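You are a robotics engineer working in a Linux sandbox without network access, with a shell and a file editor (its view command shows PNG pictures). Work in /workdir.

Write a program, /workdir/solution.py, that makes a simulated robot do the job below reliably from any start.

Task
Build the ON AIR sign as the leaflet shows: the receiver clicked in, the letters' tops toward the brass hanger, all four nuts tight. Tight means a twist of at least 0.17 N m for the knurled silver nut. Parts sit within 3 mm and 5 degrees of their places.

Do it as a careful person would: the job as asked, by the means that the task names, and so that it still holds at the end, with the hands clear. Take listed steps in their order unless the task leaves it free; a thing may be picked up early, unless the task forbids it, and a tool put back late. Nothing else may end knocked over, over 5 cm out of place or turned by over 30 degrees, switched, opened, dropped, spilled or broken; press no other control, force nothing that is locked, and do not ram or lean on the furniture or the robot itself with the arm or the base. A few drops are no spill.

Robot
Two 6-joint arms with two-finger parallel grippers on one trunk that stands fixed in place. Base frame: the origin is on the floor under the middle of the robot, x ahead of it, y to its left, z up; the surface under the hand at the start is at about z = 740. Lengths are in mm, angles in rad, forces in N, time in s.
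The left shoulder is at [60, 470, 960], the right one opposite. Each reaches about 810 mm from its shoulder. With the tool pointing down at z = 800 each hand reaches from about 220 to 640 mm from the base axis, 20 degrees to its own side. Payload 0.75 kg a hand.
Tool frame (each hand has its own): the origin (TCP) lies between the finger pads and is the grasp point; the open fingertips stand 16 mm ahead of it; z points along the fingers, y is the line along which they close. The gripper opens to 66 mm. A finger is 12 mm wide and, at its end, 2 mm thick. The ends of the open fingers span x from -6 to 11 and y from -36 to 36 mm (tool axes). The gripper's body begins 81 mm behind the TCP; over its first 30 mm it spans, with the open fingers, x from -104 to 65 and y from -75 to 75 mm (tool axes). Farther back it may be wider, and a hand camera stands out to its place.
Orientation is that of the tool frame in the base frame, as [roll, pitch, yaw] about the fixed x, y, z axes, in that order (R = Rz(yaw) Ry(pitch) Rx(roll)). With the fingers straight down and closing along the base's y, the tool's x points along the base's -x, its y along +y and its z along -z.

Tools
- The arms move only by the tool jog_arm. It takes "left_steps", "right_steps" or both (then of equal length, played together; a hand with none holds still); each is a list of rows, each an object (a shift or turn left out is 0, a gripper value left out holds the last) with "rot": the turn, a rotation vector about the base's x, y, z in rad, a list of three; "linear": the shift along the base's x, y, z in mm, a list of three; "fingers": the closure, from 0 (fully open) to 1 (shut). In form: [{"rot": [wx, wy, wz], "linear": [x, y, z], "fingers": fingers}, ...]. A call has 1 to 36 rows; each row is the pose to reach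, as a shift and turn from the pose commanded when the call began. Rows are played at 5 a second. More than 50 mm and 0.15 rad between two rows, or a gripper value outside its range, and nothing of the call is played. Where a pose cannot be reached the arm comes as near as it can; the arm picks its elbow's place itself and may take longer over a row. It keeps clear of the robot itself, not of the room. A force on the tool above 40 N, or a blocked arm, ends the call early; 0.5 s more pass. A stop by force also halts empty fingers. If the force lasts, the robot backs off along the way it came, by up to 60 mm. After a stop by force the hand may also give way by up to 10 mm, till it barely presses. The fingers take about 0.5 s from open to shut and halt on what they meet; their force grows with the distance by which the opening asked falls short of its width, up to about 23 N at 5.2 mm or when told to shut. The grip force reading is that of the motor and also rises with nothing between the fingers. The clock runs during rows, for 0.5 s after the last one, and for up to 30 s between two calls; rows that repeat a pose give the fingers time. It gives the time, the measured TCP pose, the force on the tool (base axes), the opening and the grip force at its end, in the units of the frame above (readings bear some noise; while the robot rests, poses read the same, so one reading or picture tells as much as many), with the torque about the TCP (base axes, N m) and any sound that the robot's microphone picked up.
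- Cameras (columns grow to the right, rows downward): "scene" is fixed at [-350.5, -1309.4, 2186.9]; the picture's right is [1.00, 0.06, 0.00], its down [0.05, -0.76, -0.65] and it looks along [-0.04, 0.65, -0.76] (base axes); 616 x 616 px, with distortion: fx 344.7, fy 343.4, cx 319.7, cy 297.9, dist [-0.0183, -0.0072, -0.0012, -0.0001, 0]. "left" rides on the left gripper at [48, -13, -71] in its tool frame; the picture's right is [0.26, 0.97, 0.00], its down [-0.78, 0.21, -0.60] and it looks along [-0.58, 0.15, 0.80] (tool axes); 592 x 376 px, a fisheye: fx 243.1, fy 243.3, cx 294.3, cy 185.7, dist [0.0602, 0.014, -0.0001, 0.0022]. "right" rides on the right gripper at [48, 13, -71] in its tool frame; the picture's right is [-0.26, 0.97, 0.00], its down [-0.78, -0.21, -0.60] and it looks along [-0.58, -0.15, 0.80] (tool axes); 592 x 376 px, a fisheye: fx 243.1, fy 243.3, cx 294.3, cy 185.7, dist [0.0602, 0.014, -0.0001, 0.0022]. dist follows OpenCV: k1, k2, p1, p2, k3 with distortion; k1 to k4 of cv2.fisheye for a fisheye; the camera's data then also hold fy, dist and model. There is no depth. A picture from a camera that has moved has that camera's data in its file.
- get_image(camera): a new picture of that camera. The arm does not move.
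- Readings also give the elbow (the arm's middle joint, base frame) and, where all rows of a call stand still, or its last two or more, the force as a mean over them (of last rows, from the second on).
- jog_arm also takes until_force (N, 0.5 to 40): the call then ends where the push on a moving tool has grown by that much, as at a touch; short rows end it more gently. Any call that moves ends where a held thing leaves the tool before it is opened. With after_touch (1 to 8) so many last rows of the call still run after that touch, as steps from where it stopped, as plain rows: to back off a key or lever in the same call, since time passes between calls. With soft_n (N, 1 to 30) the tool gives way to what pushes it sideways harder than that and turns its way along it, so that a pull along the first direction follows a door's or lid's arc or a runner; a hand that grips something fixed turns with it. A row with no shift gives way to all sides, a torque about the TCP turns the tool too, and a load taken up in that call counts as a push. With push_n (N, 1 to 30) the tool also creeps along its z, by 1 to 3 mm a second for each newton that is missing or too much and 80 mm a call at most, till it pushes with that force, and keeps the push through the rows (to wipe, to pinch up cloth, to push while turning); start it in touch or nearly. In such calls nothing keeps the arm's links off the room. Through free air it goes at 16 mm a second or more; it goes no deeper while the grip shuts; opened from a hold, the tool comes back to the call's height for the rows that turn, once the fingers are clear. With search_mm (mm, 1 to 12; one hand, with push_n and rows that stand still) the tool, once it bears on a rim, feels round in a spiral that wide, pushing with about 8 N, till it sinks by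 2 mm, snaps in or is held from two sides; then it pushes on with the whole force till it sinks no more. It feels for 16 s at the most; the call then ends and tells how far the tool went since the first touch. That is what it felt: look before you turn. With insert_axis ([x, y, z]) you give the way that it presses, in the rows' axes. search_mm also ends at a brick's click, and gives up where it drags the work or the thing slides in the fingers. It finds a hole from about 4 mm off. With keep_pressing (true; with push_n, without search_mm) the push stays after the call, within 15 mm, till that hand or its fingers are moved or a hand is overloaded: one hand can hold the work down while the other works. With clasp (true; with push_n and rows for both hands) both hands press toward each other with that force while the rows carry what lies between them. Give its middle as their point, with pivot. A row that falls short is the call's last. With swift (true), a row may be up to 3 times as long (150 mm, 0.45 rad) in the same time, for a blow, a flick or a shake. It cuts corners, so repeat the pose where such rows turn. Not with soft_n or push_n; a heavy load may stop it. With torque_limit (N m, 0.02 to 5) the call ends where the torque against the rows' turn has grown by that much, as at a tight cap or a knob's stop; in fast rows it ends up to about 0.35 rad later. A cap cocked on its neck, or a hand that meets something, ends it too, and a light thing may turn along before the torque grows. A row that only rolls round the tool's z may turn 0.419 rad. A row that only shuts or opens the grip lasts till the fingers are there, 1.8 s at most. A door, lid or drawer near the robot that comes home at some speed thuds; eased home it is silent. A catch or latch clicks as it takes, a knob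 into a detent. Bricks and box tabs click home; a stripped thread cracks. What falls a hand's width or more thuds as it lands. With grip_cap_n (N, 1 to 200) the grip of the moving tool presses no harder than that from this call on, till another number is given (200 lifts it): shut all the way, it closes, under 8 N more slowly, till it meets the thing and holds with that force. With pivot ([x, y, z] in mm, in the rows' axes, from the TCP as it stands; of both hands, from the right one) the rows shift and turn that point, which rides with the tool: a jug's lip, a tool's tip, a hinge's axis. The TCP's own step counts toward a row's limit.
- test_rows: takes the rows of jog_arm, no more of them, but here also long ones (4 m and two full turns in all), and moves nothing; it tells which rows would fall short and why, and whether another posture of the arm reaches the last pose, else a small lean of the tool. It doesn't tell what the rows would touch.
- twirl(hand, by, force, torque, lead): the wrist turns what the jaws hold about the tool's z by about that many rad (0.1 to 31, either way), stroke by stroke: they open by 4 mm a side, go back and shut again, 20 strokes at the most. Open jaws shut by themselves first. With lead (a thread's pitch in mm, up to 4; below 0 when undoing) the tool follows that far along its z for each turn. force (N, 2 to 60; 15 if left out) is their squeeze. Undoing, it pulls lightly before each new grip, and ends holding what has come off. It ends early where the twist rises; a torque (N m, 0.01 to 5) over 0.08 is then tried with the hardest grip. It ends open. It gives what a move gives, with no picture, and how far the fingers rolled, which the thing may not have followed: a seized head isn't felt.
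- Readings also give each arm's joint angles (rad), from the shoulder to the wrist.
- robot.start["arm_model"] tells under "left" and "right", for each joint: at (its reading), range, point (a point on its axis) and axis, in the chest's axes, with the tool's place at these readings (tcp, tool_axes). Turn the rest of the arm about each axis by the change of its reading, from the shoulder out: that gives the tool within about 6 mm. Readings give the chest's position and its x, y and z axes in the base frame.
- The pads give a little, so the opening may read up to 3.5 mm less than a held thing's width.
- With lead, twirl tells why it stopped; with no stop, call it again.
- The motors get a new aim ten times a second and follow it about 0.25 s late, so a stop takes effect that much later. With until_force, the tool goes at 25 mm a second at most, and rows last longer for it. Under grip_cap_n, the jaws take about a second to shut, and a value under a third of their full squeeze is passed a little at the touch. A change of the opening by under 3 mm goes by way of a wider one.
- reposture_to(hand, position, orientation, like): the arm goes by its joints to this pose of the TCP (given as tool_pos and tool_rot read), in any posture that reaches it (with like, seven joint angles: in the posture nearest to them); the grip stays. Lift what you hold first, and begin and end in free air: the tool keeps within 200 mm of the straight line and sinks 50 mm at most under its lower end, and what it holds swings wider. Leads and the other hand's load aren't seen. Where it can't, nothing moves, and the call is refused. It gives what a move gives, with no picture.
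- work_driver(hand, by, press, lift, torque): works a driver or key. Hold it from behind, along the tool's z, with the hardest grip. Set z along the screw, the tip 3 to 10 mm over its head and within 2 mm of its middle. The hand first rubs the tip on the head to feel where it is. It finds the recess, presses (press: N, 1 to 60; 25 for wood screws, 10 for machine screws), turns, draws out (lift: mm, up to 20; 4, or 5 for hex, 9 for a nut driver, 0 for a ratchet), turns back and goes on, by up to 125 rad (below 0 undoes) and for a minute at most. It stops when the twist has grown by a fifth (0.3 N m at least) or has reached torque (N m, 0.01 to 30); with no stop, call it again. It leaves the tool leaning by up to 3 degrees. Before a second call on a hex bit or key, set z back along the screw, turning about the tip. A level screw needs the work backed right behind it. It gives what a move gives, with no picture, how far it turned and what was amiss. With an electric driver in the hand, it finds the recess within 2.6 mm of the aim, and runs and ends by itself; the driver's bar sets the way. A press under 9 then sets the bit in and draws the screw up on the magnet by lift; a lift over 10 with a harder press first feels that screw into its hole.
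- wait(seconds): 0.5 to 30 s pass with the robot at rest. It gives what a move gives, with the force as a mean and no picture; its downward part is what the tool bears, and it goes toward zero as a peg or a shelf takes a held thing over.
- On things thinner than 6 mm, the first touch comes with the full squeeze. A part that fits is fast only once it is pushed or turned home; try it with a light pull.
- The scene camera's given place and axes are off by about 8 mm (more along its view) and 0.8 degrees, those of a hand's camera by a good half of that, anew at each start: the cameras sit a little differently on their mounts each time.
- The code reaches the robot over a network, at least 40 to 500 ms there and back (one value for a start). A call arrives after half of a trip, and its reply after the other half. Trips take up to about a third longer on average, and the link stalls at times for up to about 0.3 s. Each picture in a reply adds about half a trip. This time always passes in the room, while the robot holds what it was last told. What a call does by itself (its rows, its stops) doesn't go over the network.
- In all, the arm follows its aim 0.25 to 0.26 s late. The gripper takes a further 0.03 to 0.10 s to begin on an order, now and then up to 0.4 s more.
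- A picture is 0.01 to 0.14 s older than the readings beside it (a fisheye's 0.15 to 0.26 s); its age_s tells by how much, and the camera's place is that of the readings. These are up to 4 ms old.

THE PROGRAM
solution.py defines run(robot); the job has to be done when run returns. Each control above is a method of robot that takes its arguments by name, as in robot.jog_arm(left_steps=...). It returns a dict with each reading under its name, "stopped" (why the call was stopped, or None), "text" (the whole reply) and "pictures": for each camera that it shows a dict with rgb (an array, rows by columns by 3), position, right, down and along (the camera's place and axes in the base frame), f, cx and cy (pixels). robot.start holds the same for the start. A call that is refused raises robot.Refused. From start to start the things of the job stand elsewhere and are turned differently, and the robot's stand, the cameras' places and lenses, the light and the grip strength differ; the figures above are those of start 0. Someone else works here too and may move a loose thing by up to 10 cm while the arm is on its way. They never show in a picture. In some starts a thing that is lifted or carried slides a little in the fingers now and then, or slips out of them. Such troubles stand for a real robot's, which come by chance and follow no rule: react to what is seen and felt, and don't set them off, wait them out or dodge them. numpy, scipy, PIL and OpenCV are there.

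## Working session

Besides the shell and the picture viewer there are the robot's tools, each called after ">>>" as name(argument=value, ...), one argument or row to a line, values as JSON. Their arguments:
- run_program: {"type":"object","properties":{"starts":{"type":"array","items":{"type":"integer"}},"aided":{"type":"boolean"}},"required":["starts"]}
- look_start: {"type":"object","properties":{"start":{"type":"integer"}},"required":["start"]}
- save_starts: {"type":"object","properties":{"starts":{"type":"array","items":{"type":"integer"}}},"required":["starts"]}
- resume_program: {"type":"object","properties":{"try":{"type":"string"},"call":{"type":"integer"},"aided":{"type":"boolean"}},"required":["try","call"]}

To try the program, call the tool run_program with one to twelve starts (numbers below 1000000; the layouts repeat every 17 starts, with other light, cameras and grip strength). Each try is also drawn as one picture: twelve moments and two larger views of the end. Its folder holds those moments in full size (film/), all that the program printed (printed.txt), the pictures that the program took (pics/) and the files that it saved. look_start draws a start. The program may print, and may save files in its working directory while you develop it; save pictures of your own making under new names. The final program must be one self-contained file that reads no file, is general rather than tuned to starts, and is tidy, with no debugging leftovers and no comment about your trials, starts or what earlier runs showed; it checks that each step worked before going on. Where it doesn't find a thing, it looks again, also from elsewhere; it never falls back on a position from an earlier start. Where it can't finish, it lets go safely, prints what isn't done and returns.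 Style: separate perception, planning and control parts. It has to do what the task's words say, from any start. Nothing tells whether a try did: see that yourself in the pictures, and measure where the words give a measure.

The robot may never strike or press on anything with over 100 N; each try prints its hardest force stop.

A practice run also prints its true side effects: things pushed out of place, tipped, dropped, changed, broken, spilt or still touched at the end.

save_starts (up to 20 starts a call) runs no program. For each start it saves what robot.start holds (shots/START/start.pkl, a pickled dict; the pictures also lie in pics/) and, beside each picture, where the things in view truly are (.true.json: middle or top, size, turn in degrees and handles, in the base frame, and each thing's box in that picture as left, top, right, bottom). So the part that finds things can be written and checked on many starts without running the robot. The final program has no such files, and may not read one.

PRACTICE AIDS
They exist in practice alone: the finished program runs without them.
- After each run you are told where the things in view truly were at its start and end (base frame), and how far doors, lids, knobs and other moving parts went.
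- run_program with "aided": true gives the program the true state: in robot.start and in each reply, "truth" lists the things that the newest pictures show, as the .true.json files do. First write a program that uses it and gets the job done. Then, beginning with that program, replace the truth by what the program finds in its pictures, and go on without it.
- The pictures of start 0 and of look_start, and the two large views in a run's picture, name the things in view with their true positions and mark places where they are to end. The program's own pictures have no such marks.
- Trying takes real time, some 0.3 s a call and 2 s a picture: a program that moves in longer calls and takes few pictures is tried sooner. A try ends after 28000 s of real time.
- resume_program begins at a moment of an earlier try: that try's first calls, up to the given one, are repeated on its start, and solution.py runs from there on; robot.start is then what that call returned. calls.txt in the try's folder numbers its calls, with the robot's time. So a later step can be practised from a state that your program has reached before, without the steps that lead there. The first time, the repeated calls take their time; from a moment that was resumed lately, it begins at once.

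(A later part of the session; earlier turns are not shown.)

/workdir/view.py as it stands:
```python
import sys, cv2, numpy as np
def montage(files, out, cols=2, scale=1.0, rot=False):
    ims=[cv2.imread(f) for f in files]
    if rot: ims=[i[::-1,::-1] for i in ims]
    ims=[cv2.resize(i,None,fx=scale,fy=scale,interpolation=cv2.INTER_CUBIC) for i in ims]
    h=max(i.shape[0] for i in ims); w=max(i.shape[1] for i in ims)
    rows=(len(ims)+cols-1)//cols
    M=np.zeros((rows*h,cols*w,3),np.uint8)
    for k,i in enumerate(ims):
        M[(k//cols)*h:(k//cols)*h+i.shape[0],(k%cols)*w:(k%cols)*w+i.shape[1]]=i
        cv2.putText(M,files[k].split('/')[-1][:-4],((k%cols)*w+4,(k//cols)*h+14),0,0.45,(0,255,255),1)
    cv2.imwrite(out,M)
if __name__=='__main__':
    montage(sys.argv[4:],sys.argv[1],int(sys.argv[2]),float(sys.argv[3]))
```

View /workdir/tmp/m0.png

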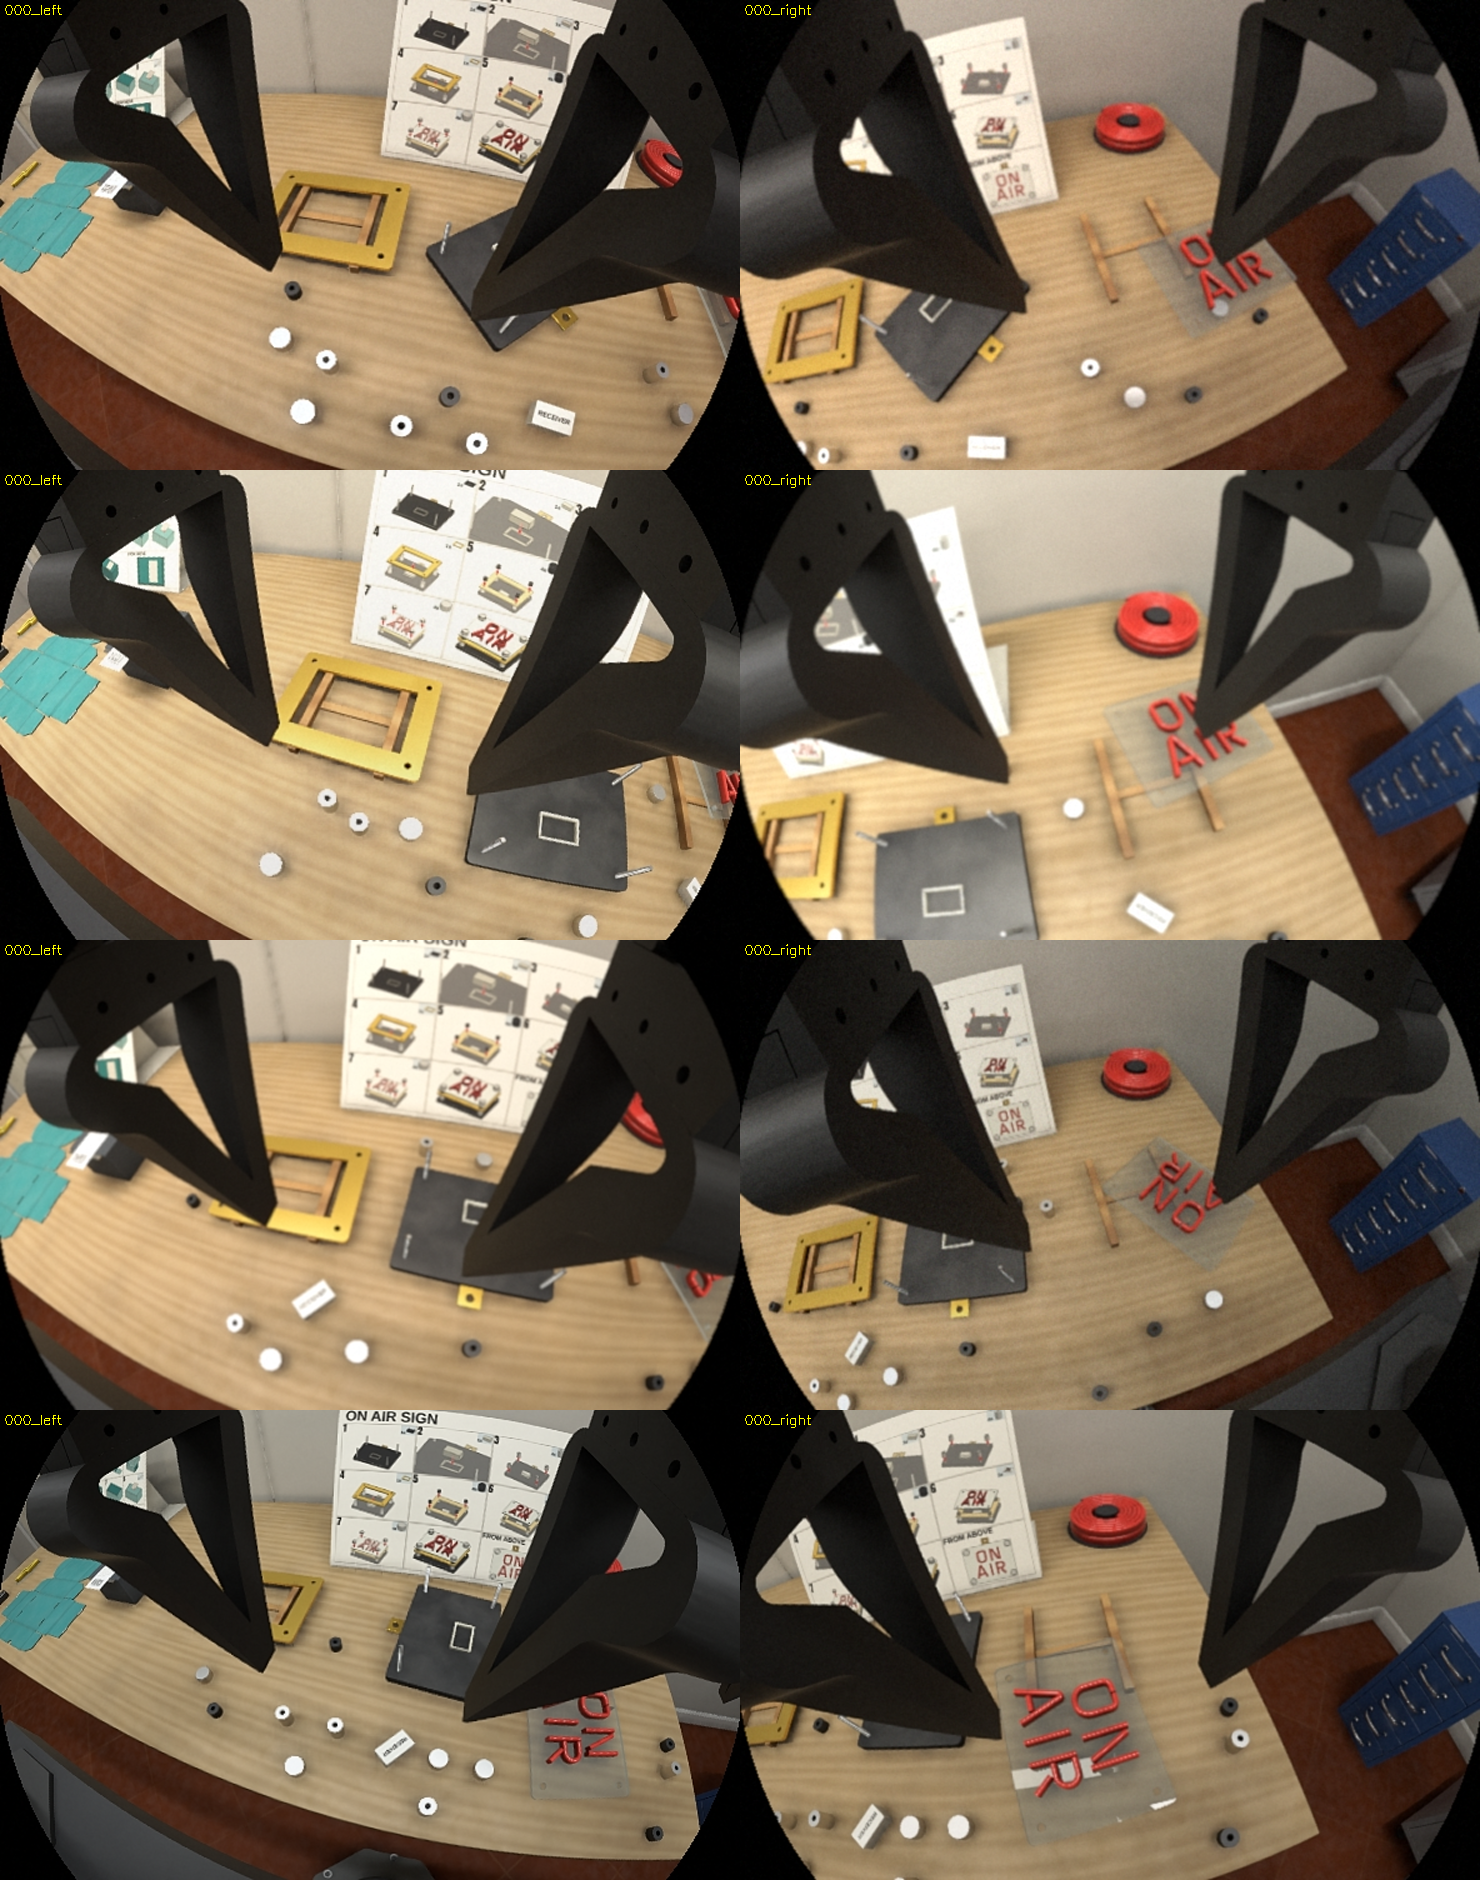

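View /workdir/tmp/m1.png

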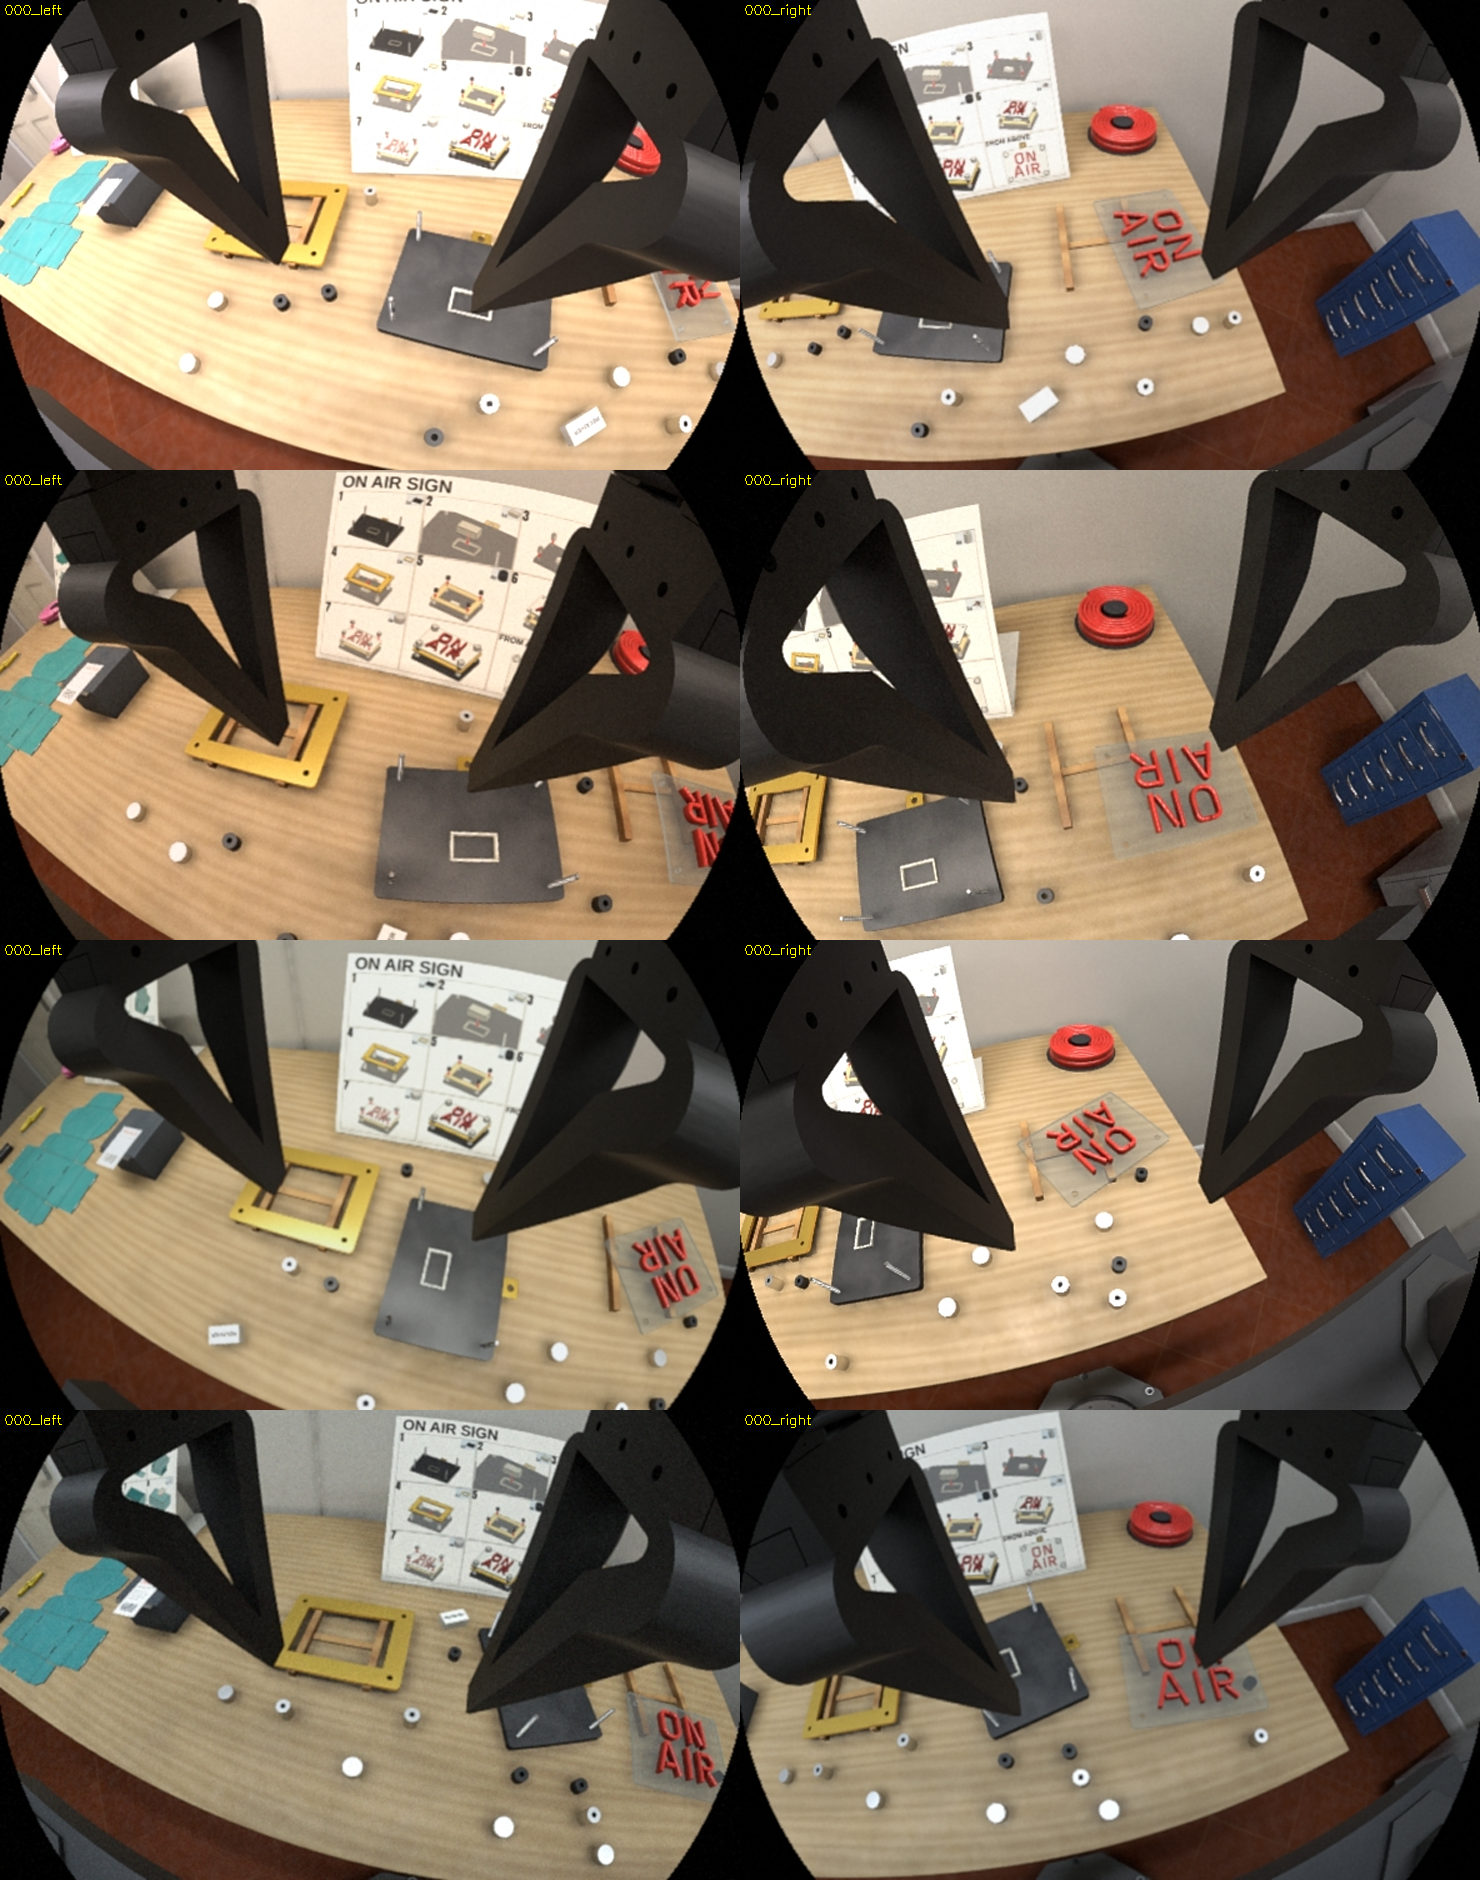

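View /workdir/tmp/m3.png

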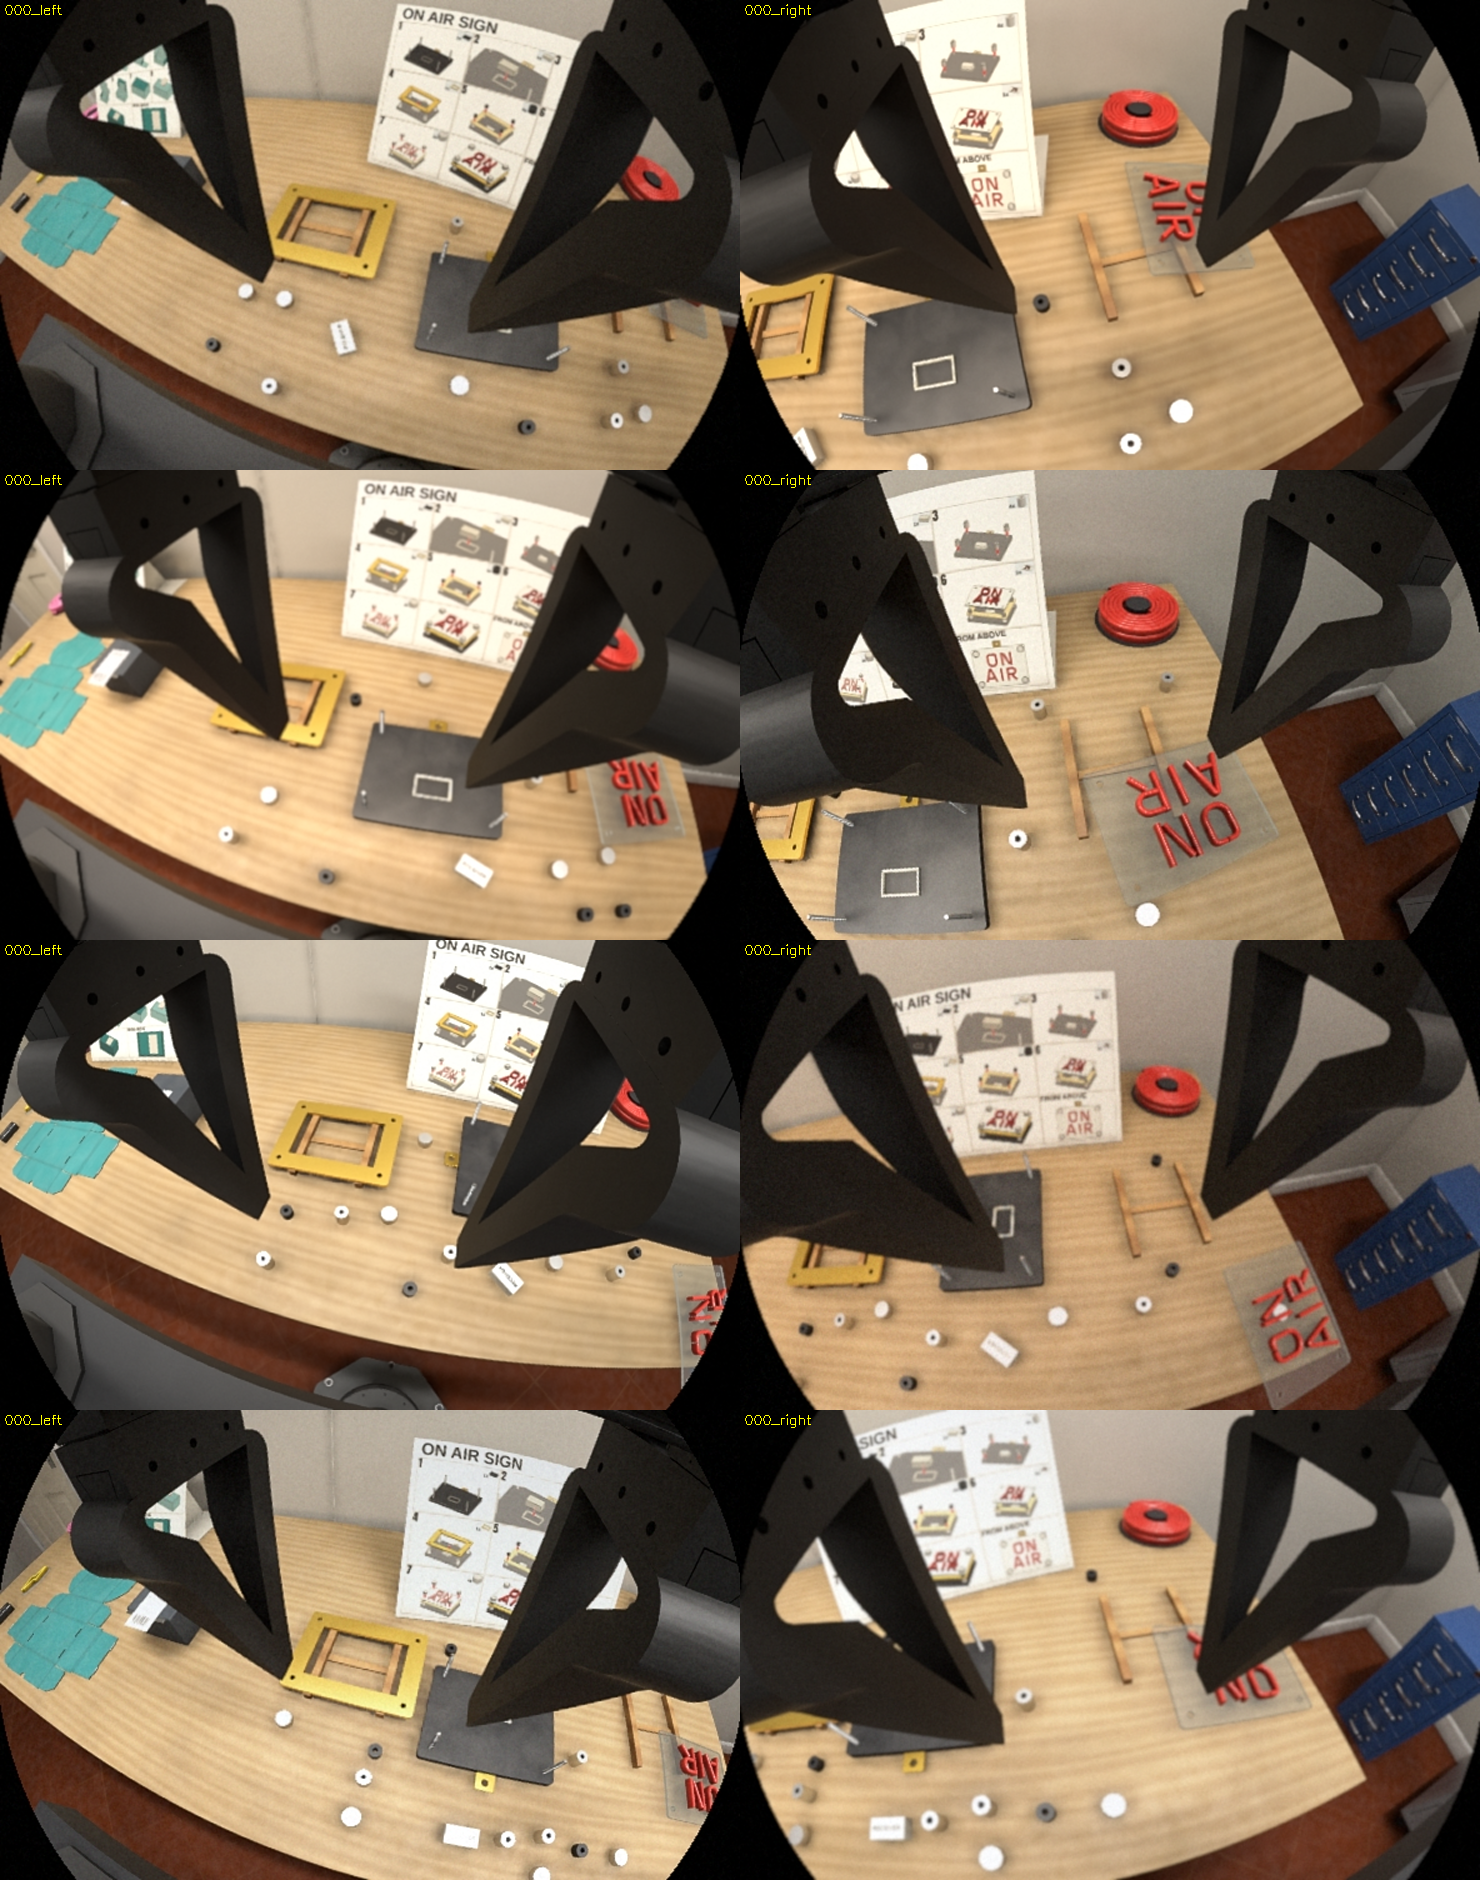

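```bash
cd /workdir; cat > explib.py <<'E'
import numpy as np, pickle, time
from scipy.spatial.transform import Rotation as Rot
def rpy(v): return Rot.from_euler('xyz',v).as_matrix()
def rv(v): return Rot.from_rotvec(v).as_matrix()
def lg(R): return Rot.from_matrix(R).as_rotvec()
DOWN=np.diag([-1.,1,-1])
def down(yaw=0,tilt=0,tdir=0):
    ax=np.array([np.sin(tdir),-np.cos(tdir),0])
    return rv(ax*tilt)@rv([0,0,yaw])@DOWN
class X:
    def __init__(s,robot):
        s.r=robot; s.last=robot.start; s.log=[]; s.n=0
    def call(s,name,**k):
        t=time.time()
        r=getattr(s.r,name)(**k)
        s.log.append((name,k,r)); s.n+=1
        if 'left_tool_pos' in r: s.last=r
        return r
    def pose(s,h): return np.array(s.last[h+'_tool_pos'],float),rpy(s.last[h+'_tool_rot'])
    def rel(s,h,d,w=(0,0,0),f=None,step=30,hold=1,**k):
        d=np.array(d,float); w=np.array(w,float)
        n=int(max(1,np.ceil(np.linalg.norm(d)/step),np.ceil(np.linalg.norm(w)/0.13)))
        rows=[dict(linear=list(d*min(i,n)/n),rot=list(w*min(i,n)/n)) for i in range(1,n+1+hold)]
        if f is not None:
            for r in rows: r['fingers']=f
        return s.call('jog_arm',**{h+'_steps':rows},**k)
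    def go(s,h,p,R,it=1,**k):
        for i in range(it):
            p0,R0=s.pose(h)
            r=s.rel(h,np.array(p)-p0,lg(R@R0.T),**k)
            p1,R1=s.pose(h)
            print(s.n,'go',h,np.round(p,1),'err',np.round(p1-p,1),np.round(np.degrees(lg(R1@R.T)),2),'F',r[h+'_wrist_force'],'t',r['t'],r['stopped'])
        return r
    def pic(s,h): return s.call('get_image',camera=h)
    def save(s): pickle.dump((s.r.start,s.log),open('log.pkl','wb'))
E
cat > e1.py <<'E'
def run(robot):
    x=X(robot)
    print(robot.start.get('truth'))
    try:
        r=x.go('left',[400,300,950],down())
        print(r['text']); print(r.keys(), r['pictures'].keys())
        r=x.pic('left'); print(r['text']); print(r.keys())
        x.go('right',[480,-130,950],down(0,0.35,0),it=2)
        x.pic('right')
        x.go('right',[560,-100,900],down(0,0.8,0),it=2,f=0)
        x.pic('right')
        x.go('right',[560,-200,880],down(0,0.8,0),it=1)
        x.pic('right')
        x.go('right',[450,-130,880],down(),it=3)
        x.pic('right')
        x.go('right',[450,-130,830],down(),it=3)
        x.pic('right')
        x.rel('right',[0,0,0],f=1.0,hold=3)
        x.pic('right')
        x.rel('right',[0,0,0],f=0.6,hold=3)
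        x.pic('right')
        x.go('right',[480,-440,850],down(),it=2,f=0)
        x.pic('right')
        x.go('right',[350,-330,800],down(),it=2,f=0)
        x.pic('right')
        for k in range(8):
            r=x.rel('right',[1,0,0],hold=1); print(r['right_tool_pos'],r['right_tool_rot'],r['right_wrist_force'],r['t'])
        for k in range(12):
            r=x.rel('right',[-1,0,0],hold=1); print(r['right_tool_pos'],r['right_tool_rot'],r['right_wrist_force'],r['t'])
        x.go('left',[480,190,850],down(),it=2,f=0)
        x.pic('left')
        x.go('left',[320,150,800],down(),it=2,f=0)
        x.pic('left')
        r=x.call('test_rows',left_steps=[dict(linear=[300,-200,0])]); print(r['text'])
    finally: x.save()
E
cat explib.py e1.py > solution.py
```

```text
(no output)
```

>>> run_program(
  starts=[0],
  aided=true,
)

```text
start 0: the program ran to its end; ended at 66 s after 55 calls; force stops 0; side effects: none; picture: runs/002_start0/film.png
truly, at the start (base frame, mm): studded back board middle [473.0, -115.0, 774.0], turned -91.0 degrees; gold frame middle [495.0, 190.0, 757.0], turned -90.0 degrees; lettered clear plate middle [492.0, -442.0, 759.0], turned 72.0 degrees; long silver spacer middle [314.0, 126.0, 752.0], turned -136.0 degrees; short black spacer middle [292.0, 72.0, 747.0], turned -123.0 degrees; long silver spacer middle [347.0, -156.0, 752.0], turned 145.0 degrees; short black spacer middle [349.0, -264.0, 747.0], turned -14.0 degrees; long silver spacer middle [241.0, 162.0, 752.0], turned -100.0 degrees; short black spacer middle [444.0, 48.0, 747.0], turned -152.0 degrees; long silver spacer middle [354.0, -330.0, 752.0], turned -100.0 degrees; short black spacer middle [272.0, -436.0, 747.0], turned -129.0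 degrees; white receiver middle [325.0, -97.0, 748.0], turned -106.0 degrees; knurled silver nut middle [318.0, 170.0, 747.0], turned -9.0 degrees; knurled silver nut middle [279.0, -328.0, 747.0], turned 93.0 degrees; knurled silver nut middle [606.0, 32.0, 747.0], turned 114.0 degrees; knurled silver nut middle [250.0, -200.0, 747.0], turned 160.0 degrees
truly, at the end (base frame, mm): studded back board middle [473.0, -115.0, 774.0], turned -91.0 degrees; gold frame middle [495.0, 190.0, 757.0], turned -90.0 degrees; lettered clear plate middle [492.0, -442.0, 759.0], turned 72.0 degrees; long silver spacer middle [314.0, 126.0, 752.0], turned -136.0 degrees; short black spacer middle [292.0, 72.0, 747.0], turned -123.0 degrees; long silver spacer middle [347.0, -156.0, 752.0], turned 145.0 degrees; short black spacer middle [349.0, -264.0, 747.0], turned -14.0 degrees; long silver spacer middle [241.0, 162.0, 752.0], turned -100.0 degrees; long silver spacer middle [354.0, -330.0, 752.0], turned -100.0 degrees; short black spacer middle [272.0, -436.0, 747.0], turned -129.0 degrees; knurled silver nut middle [318.0, 170.0, 747.0], turned -9.0 degrees; knurled silver nut middle [279.0, -328.0, 747.0], turned 93.0 degrees; knurled silver nut middle [606.0, 32.0, 747.0], turned 114.0 degrees; knurled silver nut middle [250.0, -200.0, 747.0], turned 160.0 degrees; shipping label middle [458.0, 555.0, 815.0], turned -90.0 degrees; label feeder middle [496.0, 555.0, 777.0], turned -90.0 degrees
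[ 450 -130  830] err [-0.9  0.6 -0.1] [ 0.32 -0.23 -0.03] F [2.1, 1.0, 2.6] t 20.2 None
17 go right [ 450 -130  830] err [-3.7 -1.9 -4.9] [-0.72  0.92  0.03] F [-10.0, -8.6, 0.8] t 21.4 None
23 go right [ 480 -440  850] err [ 1.3  3.2 -4.4] [0.61 0.92 0.2 ] F [9.7, 1.5, -3.5] t 29.4 None
24 go right [ 480 -440  850] err [ 0.1  1.4 -0.1] [0.21 0.23 0.09] F [10.7, 0.9, -3.0] t 30.6 None
26 go right [ 350 -330  800] err [ 2.3 -4.9  8.2] [-0.32 -0.57 -0.09] F [7.8, 2.5, -4.0] t 33.2 None
27 go right [ 350 -330  800] err [2.4 0.5 5. ] [ 0.09 -1.32 -0.2 ] F [1.8, -0.8, 2.9] t 34.3 None
[352.0, -329.6, 804.4] [-3.141, 0.021, 3.138] [-1.5, -2.4, 2.9] 35.9
[351.7, -329.7, 803.9] [-3.141, 0.019, 3.138] [-1.7, -1.8, 2.3] 37.0
[350.8, -329.7, 802.8] [-3.14, 0.016, 3.138] [-2.9, -2.1, 2.0] 38.2
[350.4, -329.8, 801.8] [-3.138, 0.014, 3.138] [-5.2, -3.2, 1.2] 39.4
[350.4, -330.0, 800.4] [-3.136, 0.01, 3.138] [-5.3, -4.0, 2.0] 40.6
[352.0, -329.3, 801.0] [-3.138, 0.012, 3.138] [-6.6, -2.4, 1.2] 41.7
[352.2, -329.2, 801.0] [-3.138, 0.012, 3.138] [-4.9, -1.8, 2.4] 42.9
[352.4, -328.9, 800.5] [-3.138, 0.012, 3.138] [-6.8, -3.3, 1.6] 44.1
[352.6, -328.8, 800.5] [-3.138, 0.012, 3.138] [-3.5, -2.5, 2.4] 45.2
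[352.8, -328.6, 800.5] [-3.138, 0.012, 3.138] [-0.8, -1.1, 1.4] 46.4
[353.2, -328.7, 800.7] [-3.138, 0.014, 3.138] [1.1, -0.5, 2.0] 47.6
[353.0, -328.3, 800.5] [-3.14, 0.016, 3.138] [4.8, 1.1, 0.0] 48.9
[352.5, -328.4, 800.2] [-3.14, 0.014, 3.138] [4.7, 1.5, -0.9] 50.1
[351.6, -328.6, 799.7] [-3.138, 0.012, 3.138] [4.9, 1.1, -1.4] 51.2
[350.6, -329.3, 799.3] [-3.138, 0.01, 3.138] [5.5, 2.0, -1.8] 52.5
[350.1, -329.5, 799.1] [-3.136, 0.01, 3.138] [5.9, 2.5, -3.0] 53.7
[349.8, -329.2, 798.9] [-3.136, 0.009, 3.138] [5.0, 1.5, -2.4] 54.9
[347.8, -330.0, 798.0] [-3.135, 0.005, 3.138] [7.1, 1.8, -4.8] 56.1
[345.8, -330.2, 797.8] [-3.135, 0.005, 3.138] [6.2, 2.7, -3.2] 57.2
[345.0, -330.3, 798.8] [-3.135, 0.007, 3.138] [7.3, 1.4, -4.4] 58.4
49 go left [480 190 850] err [-2.1  4.3  1.8] [0.09 0.   0.09] F [-8.6, 5.9, 1.4] t 60.6 None
50 go left [480 190 850] err [ 1.3 -1.   0.1] [ 0.09 -0.11  0.21] F [-8.2, 6.8, 1.0] t 61.8 None
52 go left [320 150 800] err [ 0.1  0.2 -2.3] [ 0.61 -0.   -0.21] F [6.2, -6.1, -4.1] t 64.3 None
53 go left [320 150 800] err [-0.5 -0.6 -0.8] [0.09 0.   0.03] F [4.7, -6.8, -4.7] t 65.5 None
left hand would fall short: row 1 (row 1: joint 2 at its end (1 is at the shoulder); short by 159.0 mm and 0.0 rad; no clear posture reaches the last pose from here)
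```

```bash
cd /workdir; ls runs/002_start0 runs/002_start0/pics | head -60; cut -c1-400 runs/002_start0/printed.txt | head -60; head -5 runs/002_start0/calls.txt | cut -c1-300
```

```text
runs/002_start0:
calls.txt
film
film.png
log.pkl
pics
printed.txt
solution.py

runs/002_start0/pics:
000_left.json
000_left.png
000_right.json
000_right.png
000_scene.json
000_scene.png
002_left.json
002_left.png
006_right.json
006_right.png
009_right.json
009_right.png
012_right.json
012_right.png
017_right.json
017_right.png
021_right.json
021_right.png
024_right.json
024_right.png
026_right.json
026_right.png
030_right.json
030_right.png
033_right.json
033_right.png
061_left.json
061_left.png
065_left.json
065_left.png
[{'name': 'studded back board', 'centre': [473.0, -115.0, 774.0], 'size': [200.0, 174.0, 69.0], 'yaw': -91.0, 'tilt': 0, 'foot_top_z': [740.0, 809.0]}, {'name': 'gold frame', 'centre': [495.0, 190.0, 757.0], 'size': [200.0, 150.0, 5.0], 'yaw': -90.0, 'tilt': 0, 'foot_top_z': [754.0, 759.0]}, {'name': 'lettered clear plate', 'centre': [492.0, -442.0, 759.0], 'size': [200.0, 150.0, 17.0], 'yaw': 72.
1 go left [400 300 950] err [-0.8 -1.8  0.3] [-0.49  0.63 -0.09] F [8.6, -3.6, -0.5] t 2.9 None
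t: 2.9
left_tool_pos: [399.2, 298.2, 950.3]
left_tool_rot: [-3.133, -0.011, 3.14]
left_wrist_force: [8.6, -3.6, -0.5]
left_moment: [0.09, 0.1, 0.05]
left_finger_gap: 66.0
left_finger_force: 0.0
left_joint angles: [0.463, 0.131, 0.0, 1.777, 0.012, 1.237, 0.456]
left_elbow: [148.0, 426.0, 1249.8]
right_tool_pos: [394.7, -293.9, 1037.1]
right_tool_rot: [-3.131, -0.019, -3.14]
right_wrist_force: [-1.0, 0.9, -0.1]
right_moment: [-0.02, -0.04, -0.02]
right_finger_gap: 66.0
right_finger_force: 0.0
right_joint angles: [0.485, 0.079, 0.0, 1.552, 0.0, 1.534, 0.482]
right_elbow: [132.9, -430.9, 1254.0]
left joints allow a turn about the tool's z of: [3.491, -2.618]
chest position: [0.1, -0.1, 960.0]
chest axes: [[1.0, 0.0, 0.0], [0.0, 1.0, 0.0], [0.0, 0.0, 1.0]]
dict_keys(['stopped', 'text', 't', 'left_tool_pos', 'left_tool_rot', 'left_wrist_force', 'left_moment', 'left_finger_gap', 'left_finger_force', 'left_joint angles', 'left_elbow', 'right_tool_pos', 'right_tool_rot', 'right_wrist_force', 'right_moment', 'right_finger_gap', 'right_finger_force', 'right_joint angles', 'right_elbow', "left joints allow a turn about the tool's z of", 'chest position', '
taken
dict_keys(['stopped', 'text', 'taken', 'truth', 'pictures'])
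3 go right [ 480 -130  950] err [-2.7 -6.4 -1.4] [-0.47  0.46  0.33] F [-8.1, -9.2, -0.9] t 5.6 None
4 go right [ 480 -130  950] err [ 0.4  0.3 -0.5] [ 0.09 -0.17 -0.4 ] F [-8.1, -9.8, -1.5] t 6.8 None
6 go right [ 560 -100  900] err [ 0.1 -1.7 -4.4] [-0.7   0.05  0.29] F [-7.9, -8.4, 1.4] t 9.0 None
7 go right [ 560 -100  900] err [ 0.5  0.4 -2.2] [-0.14  0.06  0.06] F [-6.1, -7.0, 0.6] t 10.1 None
9 go right [ 560 -200  880] err [-1.7  5.3 -5. ] [0.14 0.34 0.47] F [9.2, 7.4, -3.6] t 12.3 None
11 go right [ 450 -130  880] err [ 1.4 -3.5 11.3] [-0.1  -0.74 -1.58] F [-9.9, -9.3, -0.4] t 15.0 None
12 go right [ 450 -130  880] err [-0.6  0.5  0.5] [-0.21  0.06  0.03] F [-8.6, -8.1, 0.1] t 16.2 None
13 go right [ 450 -130  880] err [0.5 1.1 0. ] [-0.09 -0.    0.09] F [-7.1, -5.4, 1.3] t 17.4 None
15 go right [ 450 -130  830] err [1.2 2.  5.8] [ 0.61 -0.69  0.32] F [1.4, 1.5, 4.1] t 19.1 None
16 go right [ 450 -130  830] err [-0.9  0.6 -0.1] [ 0.32 -0.23 -0.03] F [2.1, 1.0, 2.6] t 20.2 None
17 go right [ 450 -130  830] err [-3.7 -1.9 -4.9] [-0.72  0.92  0.03] F [-10.0, -8.6, 0.8] t 21.4 None
23 go right [ 480 -440  850] err [ 1.3  3.2 -4.4] [0.61 0.92 0.2 ] F [9.7, 1.5, -3.5] t 29.4 None
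24 go right [ 480 -440  850] err [ 0.1  1.4 -0.1] [0.21 0.23 0.09] F [10.7, 0.9, -3.0] t 30.6 None
26 go right [ 350 -330  800] err [ 2.3 -4.9  8.2] [-0.32 -0.57 -0.09] F [7.8, 2.5, -4.0] t 33.2 None
27 go right [ 350 -330  800] err [2.4 0.5 5. ] [ 0.09 -1.32 -0.2 ] F [1.8, -0.8, 2.9] t 34.3 None
[352.0, -329.6, 804.4] [-3.141, 0.021, 3.138] [-1.5, -2.4, 2.9] 35.9
[351.7, -329.7, 803.9] [-3.141, 0.019, 3.138] [-1.7, -1.8, 2.3] 37.0
[350.8, -329.7, 802.8] [-3.14, 0.016, 3.138] [-2.9, -2.1, 2.0] 38.2
[350.4, -329.8, 801.8] [-3.138, 0.014, 3.138] [-5.2, -3.2, 1.2] 39.4
[350.4, -330.0, 800.4] [-3.136, 0.01, 3.138] [-5.3, -4.0, 2.0] 40.6
[352.0, -329.3, 801.0] [-3.138, 0.012, 3.138] [-6.6, -2.4, 1.2] 41.7
[352.2, -329.2, 801.0] [-3.138, 0.012, 3.138] [-4.9, -1.8, 2.4] 42.9
[352.4, -328.9, 800.5] [-3.138, 0.012, 3.138] [-6.8, -3.3, 1.6] 44.1
[352.6, -328.8, 800.5] [-3.138, 0.012, 3.138] [-3.5, -2.5, 2.4] 45.2
[352.8, -328.6, 800.5] [-3.138, 0.012, 3.138] [-0.8, -1.1, 1.4] 46.4
[353.2, -328.7, 800.7] [-3.138, 0.014, 3.138] [1.1, -0.5, 2.0] 47.6
[353.0, -328.3, 800.5] [-3.14, 0.016, 3.138] [4.8, 1.1, 0.0] 48.9
[352.5, -328.4, 800.2] [-3.14, 0.014, 3.138] [4.7, 1.5, -0.9] 50.1
[351.6, -328.6, 799.7] [-3.138, 0.012, 3.138] [4.9, 1.1, -1.4] 51.2
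[350.6, -329.3, 799.3] [-3.138, 0.01, 3.138] [5.5, 2.0, -1.8] 52.5
[350.1, -329.5, 799.1] [-3.136, 0.01, 3.138] [5.9, 2.5, -3.0] 53.7
[349.8, -329.2, 798.9] [-3.136, 0.009, 3.138] [5.0, 1.5, -2.4] 54.9
[347.8, -330.0, 798.0] [-3.135, 0.005, 3.138] [7.1, 1.8, -4.8] 56.1
[345.8, -330.2, 797.8] [-3.135, 0.005, 3.138] [6.2, 2.7, -3.2] 57.2
[345.0, -330.3, 798.8] [-3.135, 0.007, 3.138] [7.3, 1.4, -4.4] 58.4
1 2.9 s jog_arm
2 3.1 s get_image
3 5.6 s jog_arm
4 6.8 s jog_arm
5 7.1 s get_image
```

View /workdir/runs/002_start0/film.png

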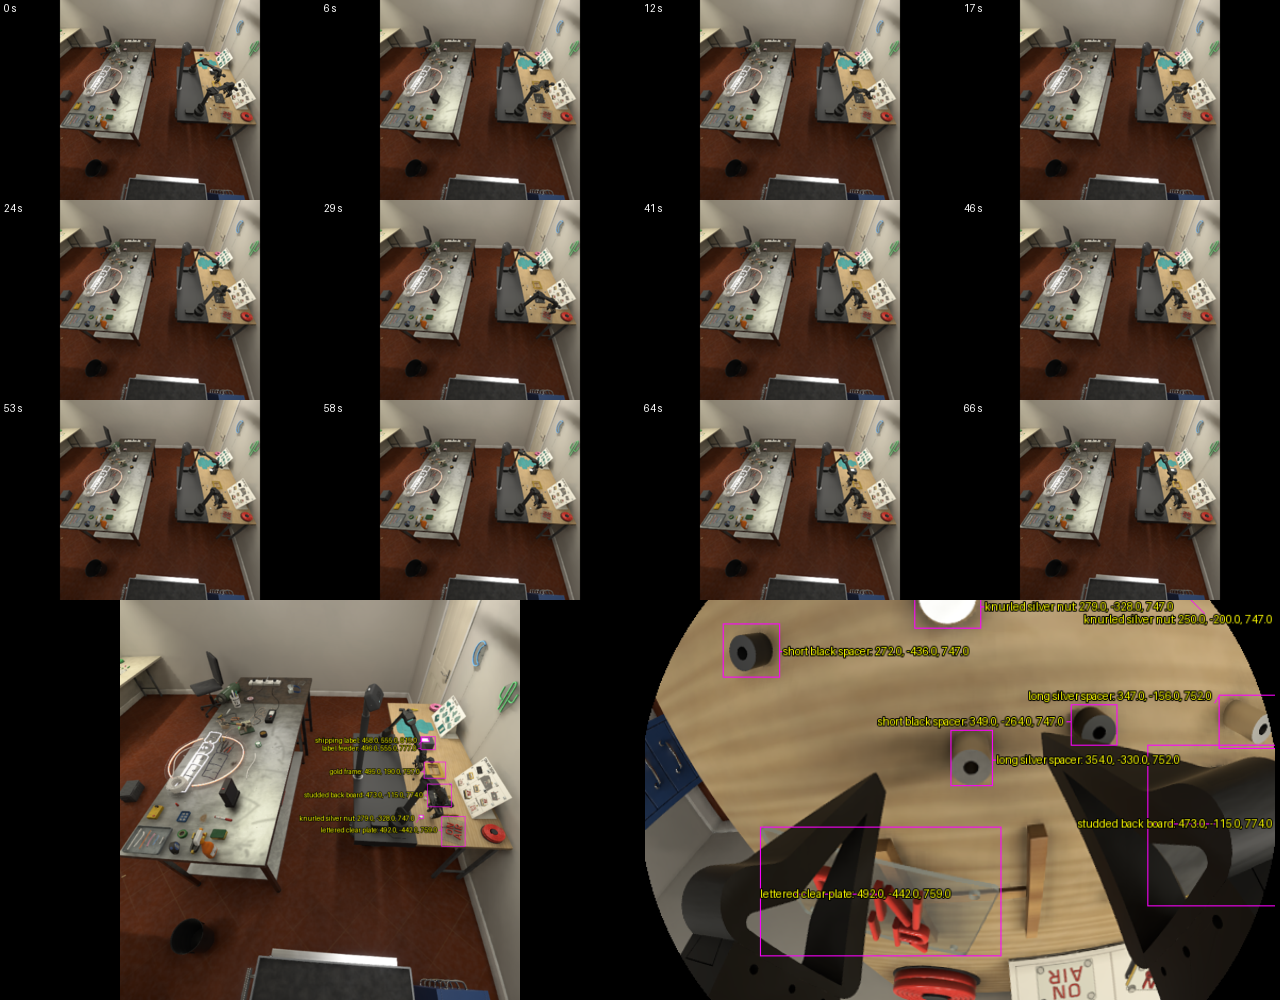

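```bash
cd /workdir; python3 -c "
from view import montage
d='runs/002_start0/pics/'
montage([d+'009_right.png',d+'012_right.png'],'tmp/a.png',1,2.4,True)
montage([d+f for f in ['017_right.png','021_right.png','024_right.png','026_right.png','030_right.png','033_right.png','061_left.png','065_left.png']],'tmp/b.png',2,1.3,True)
"
```

```text
(no output)
```

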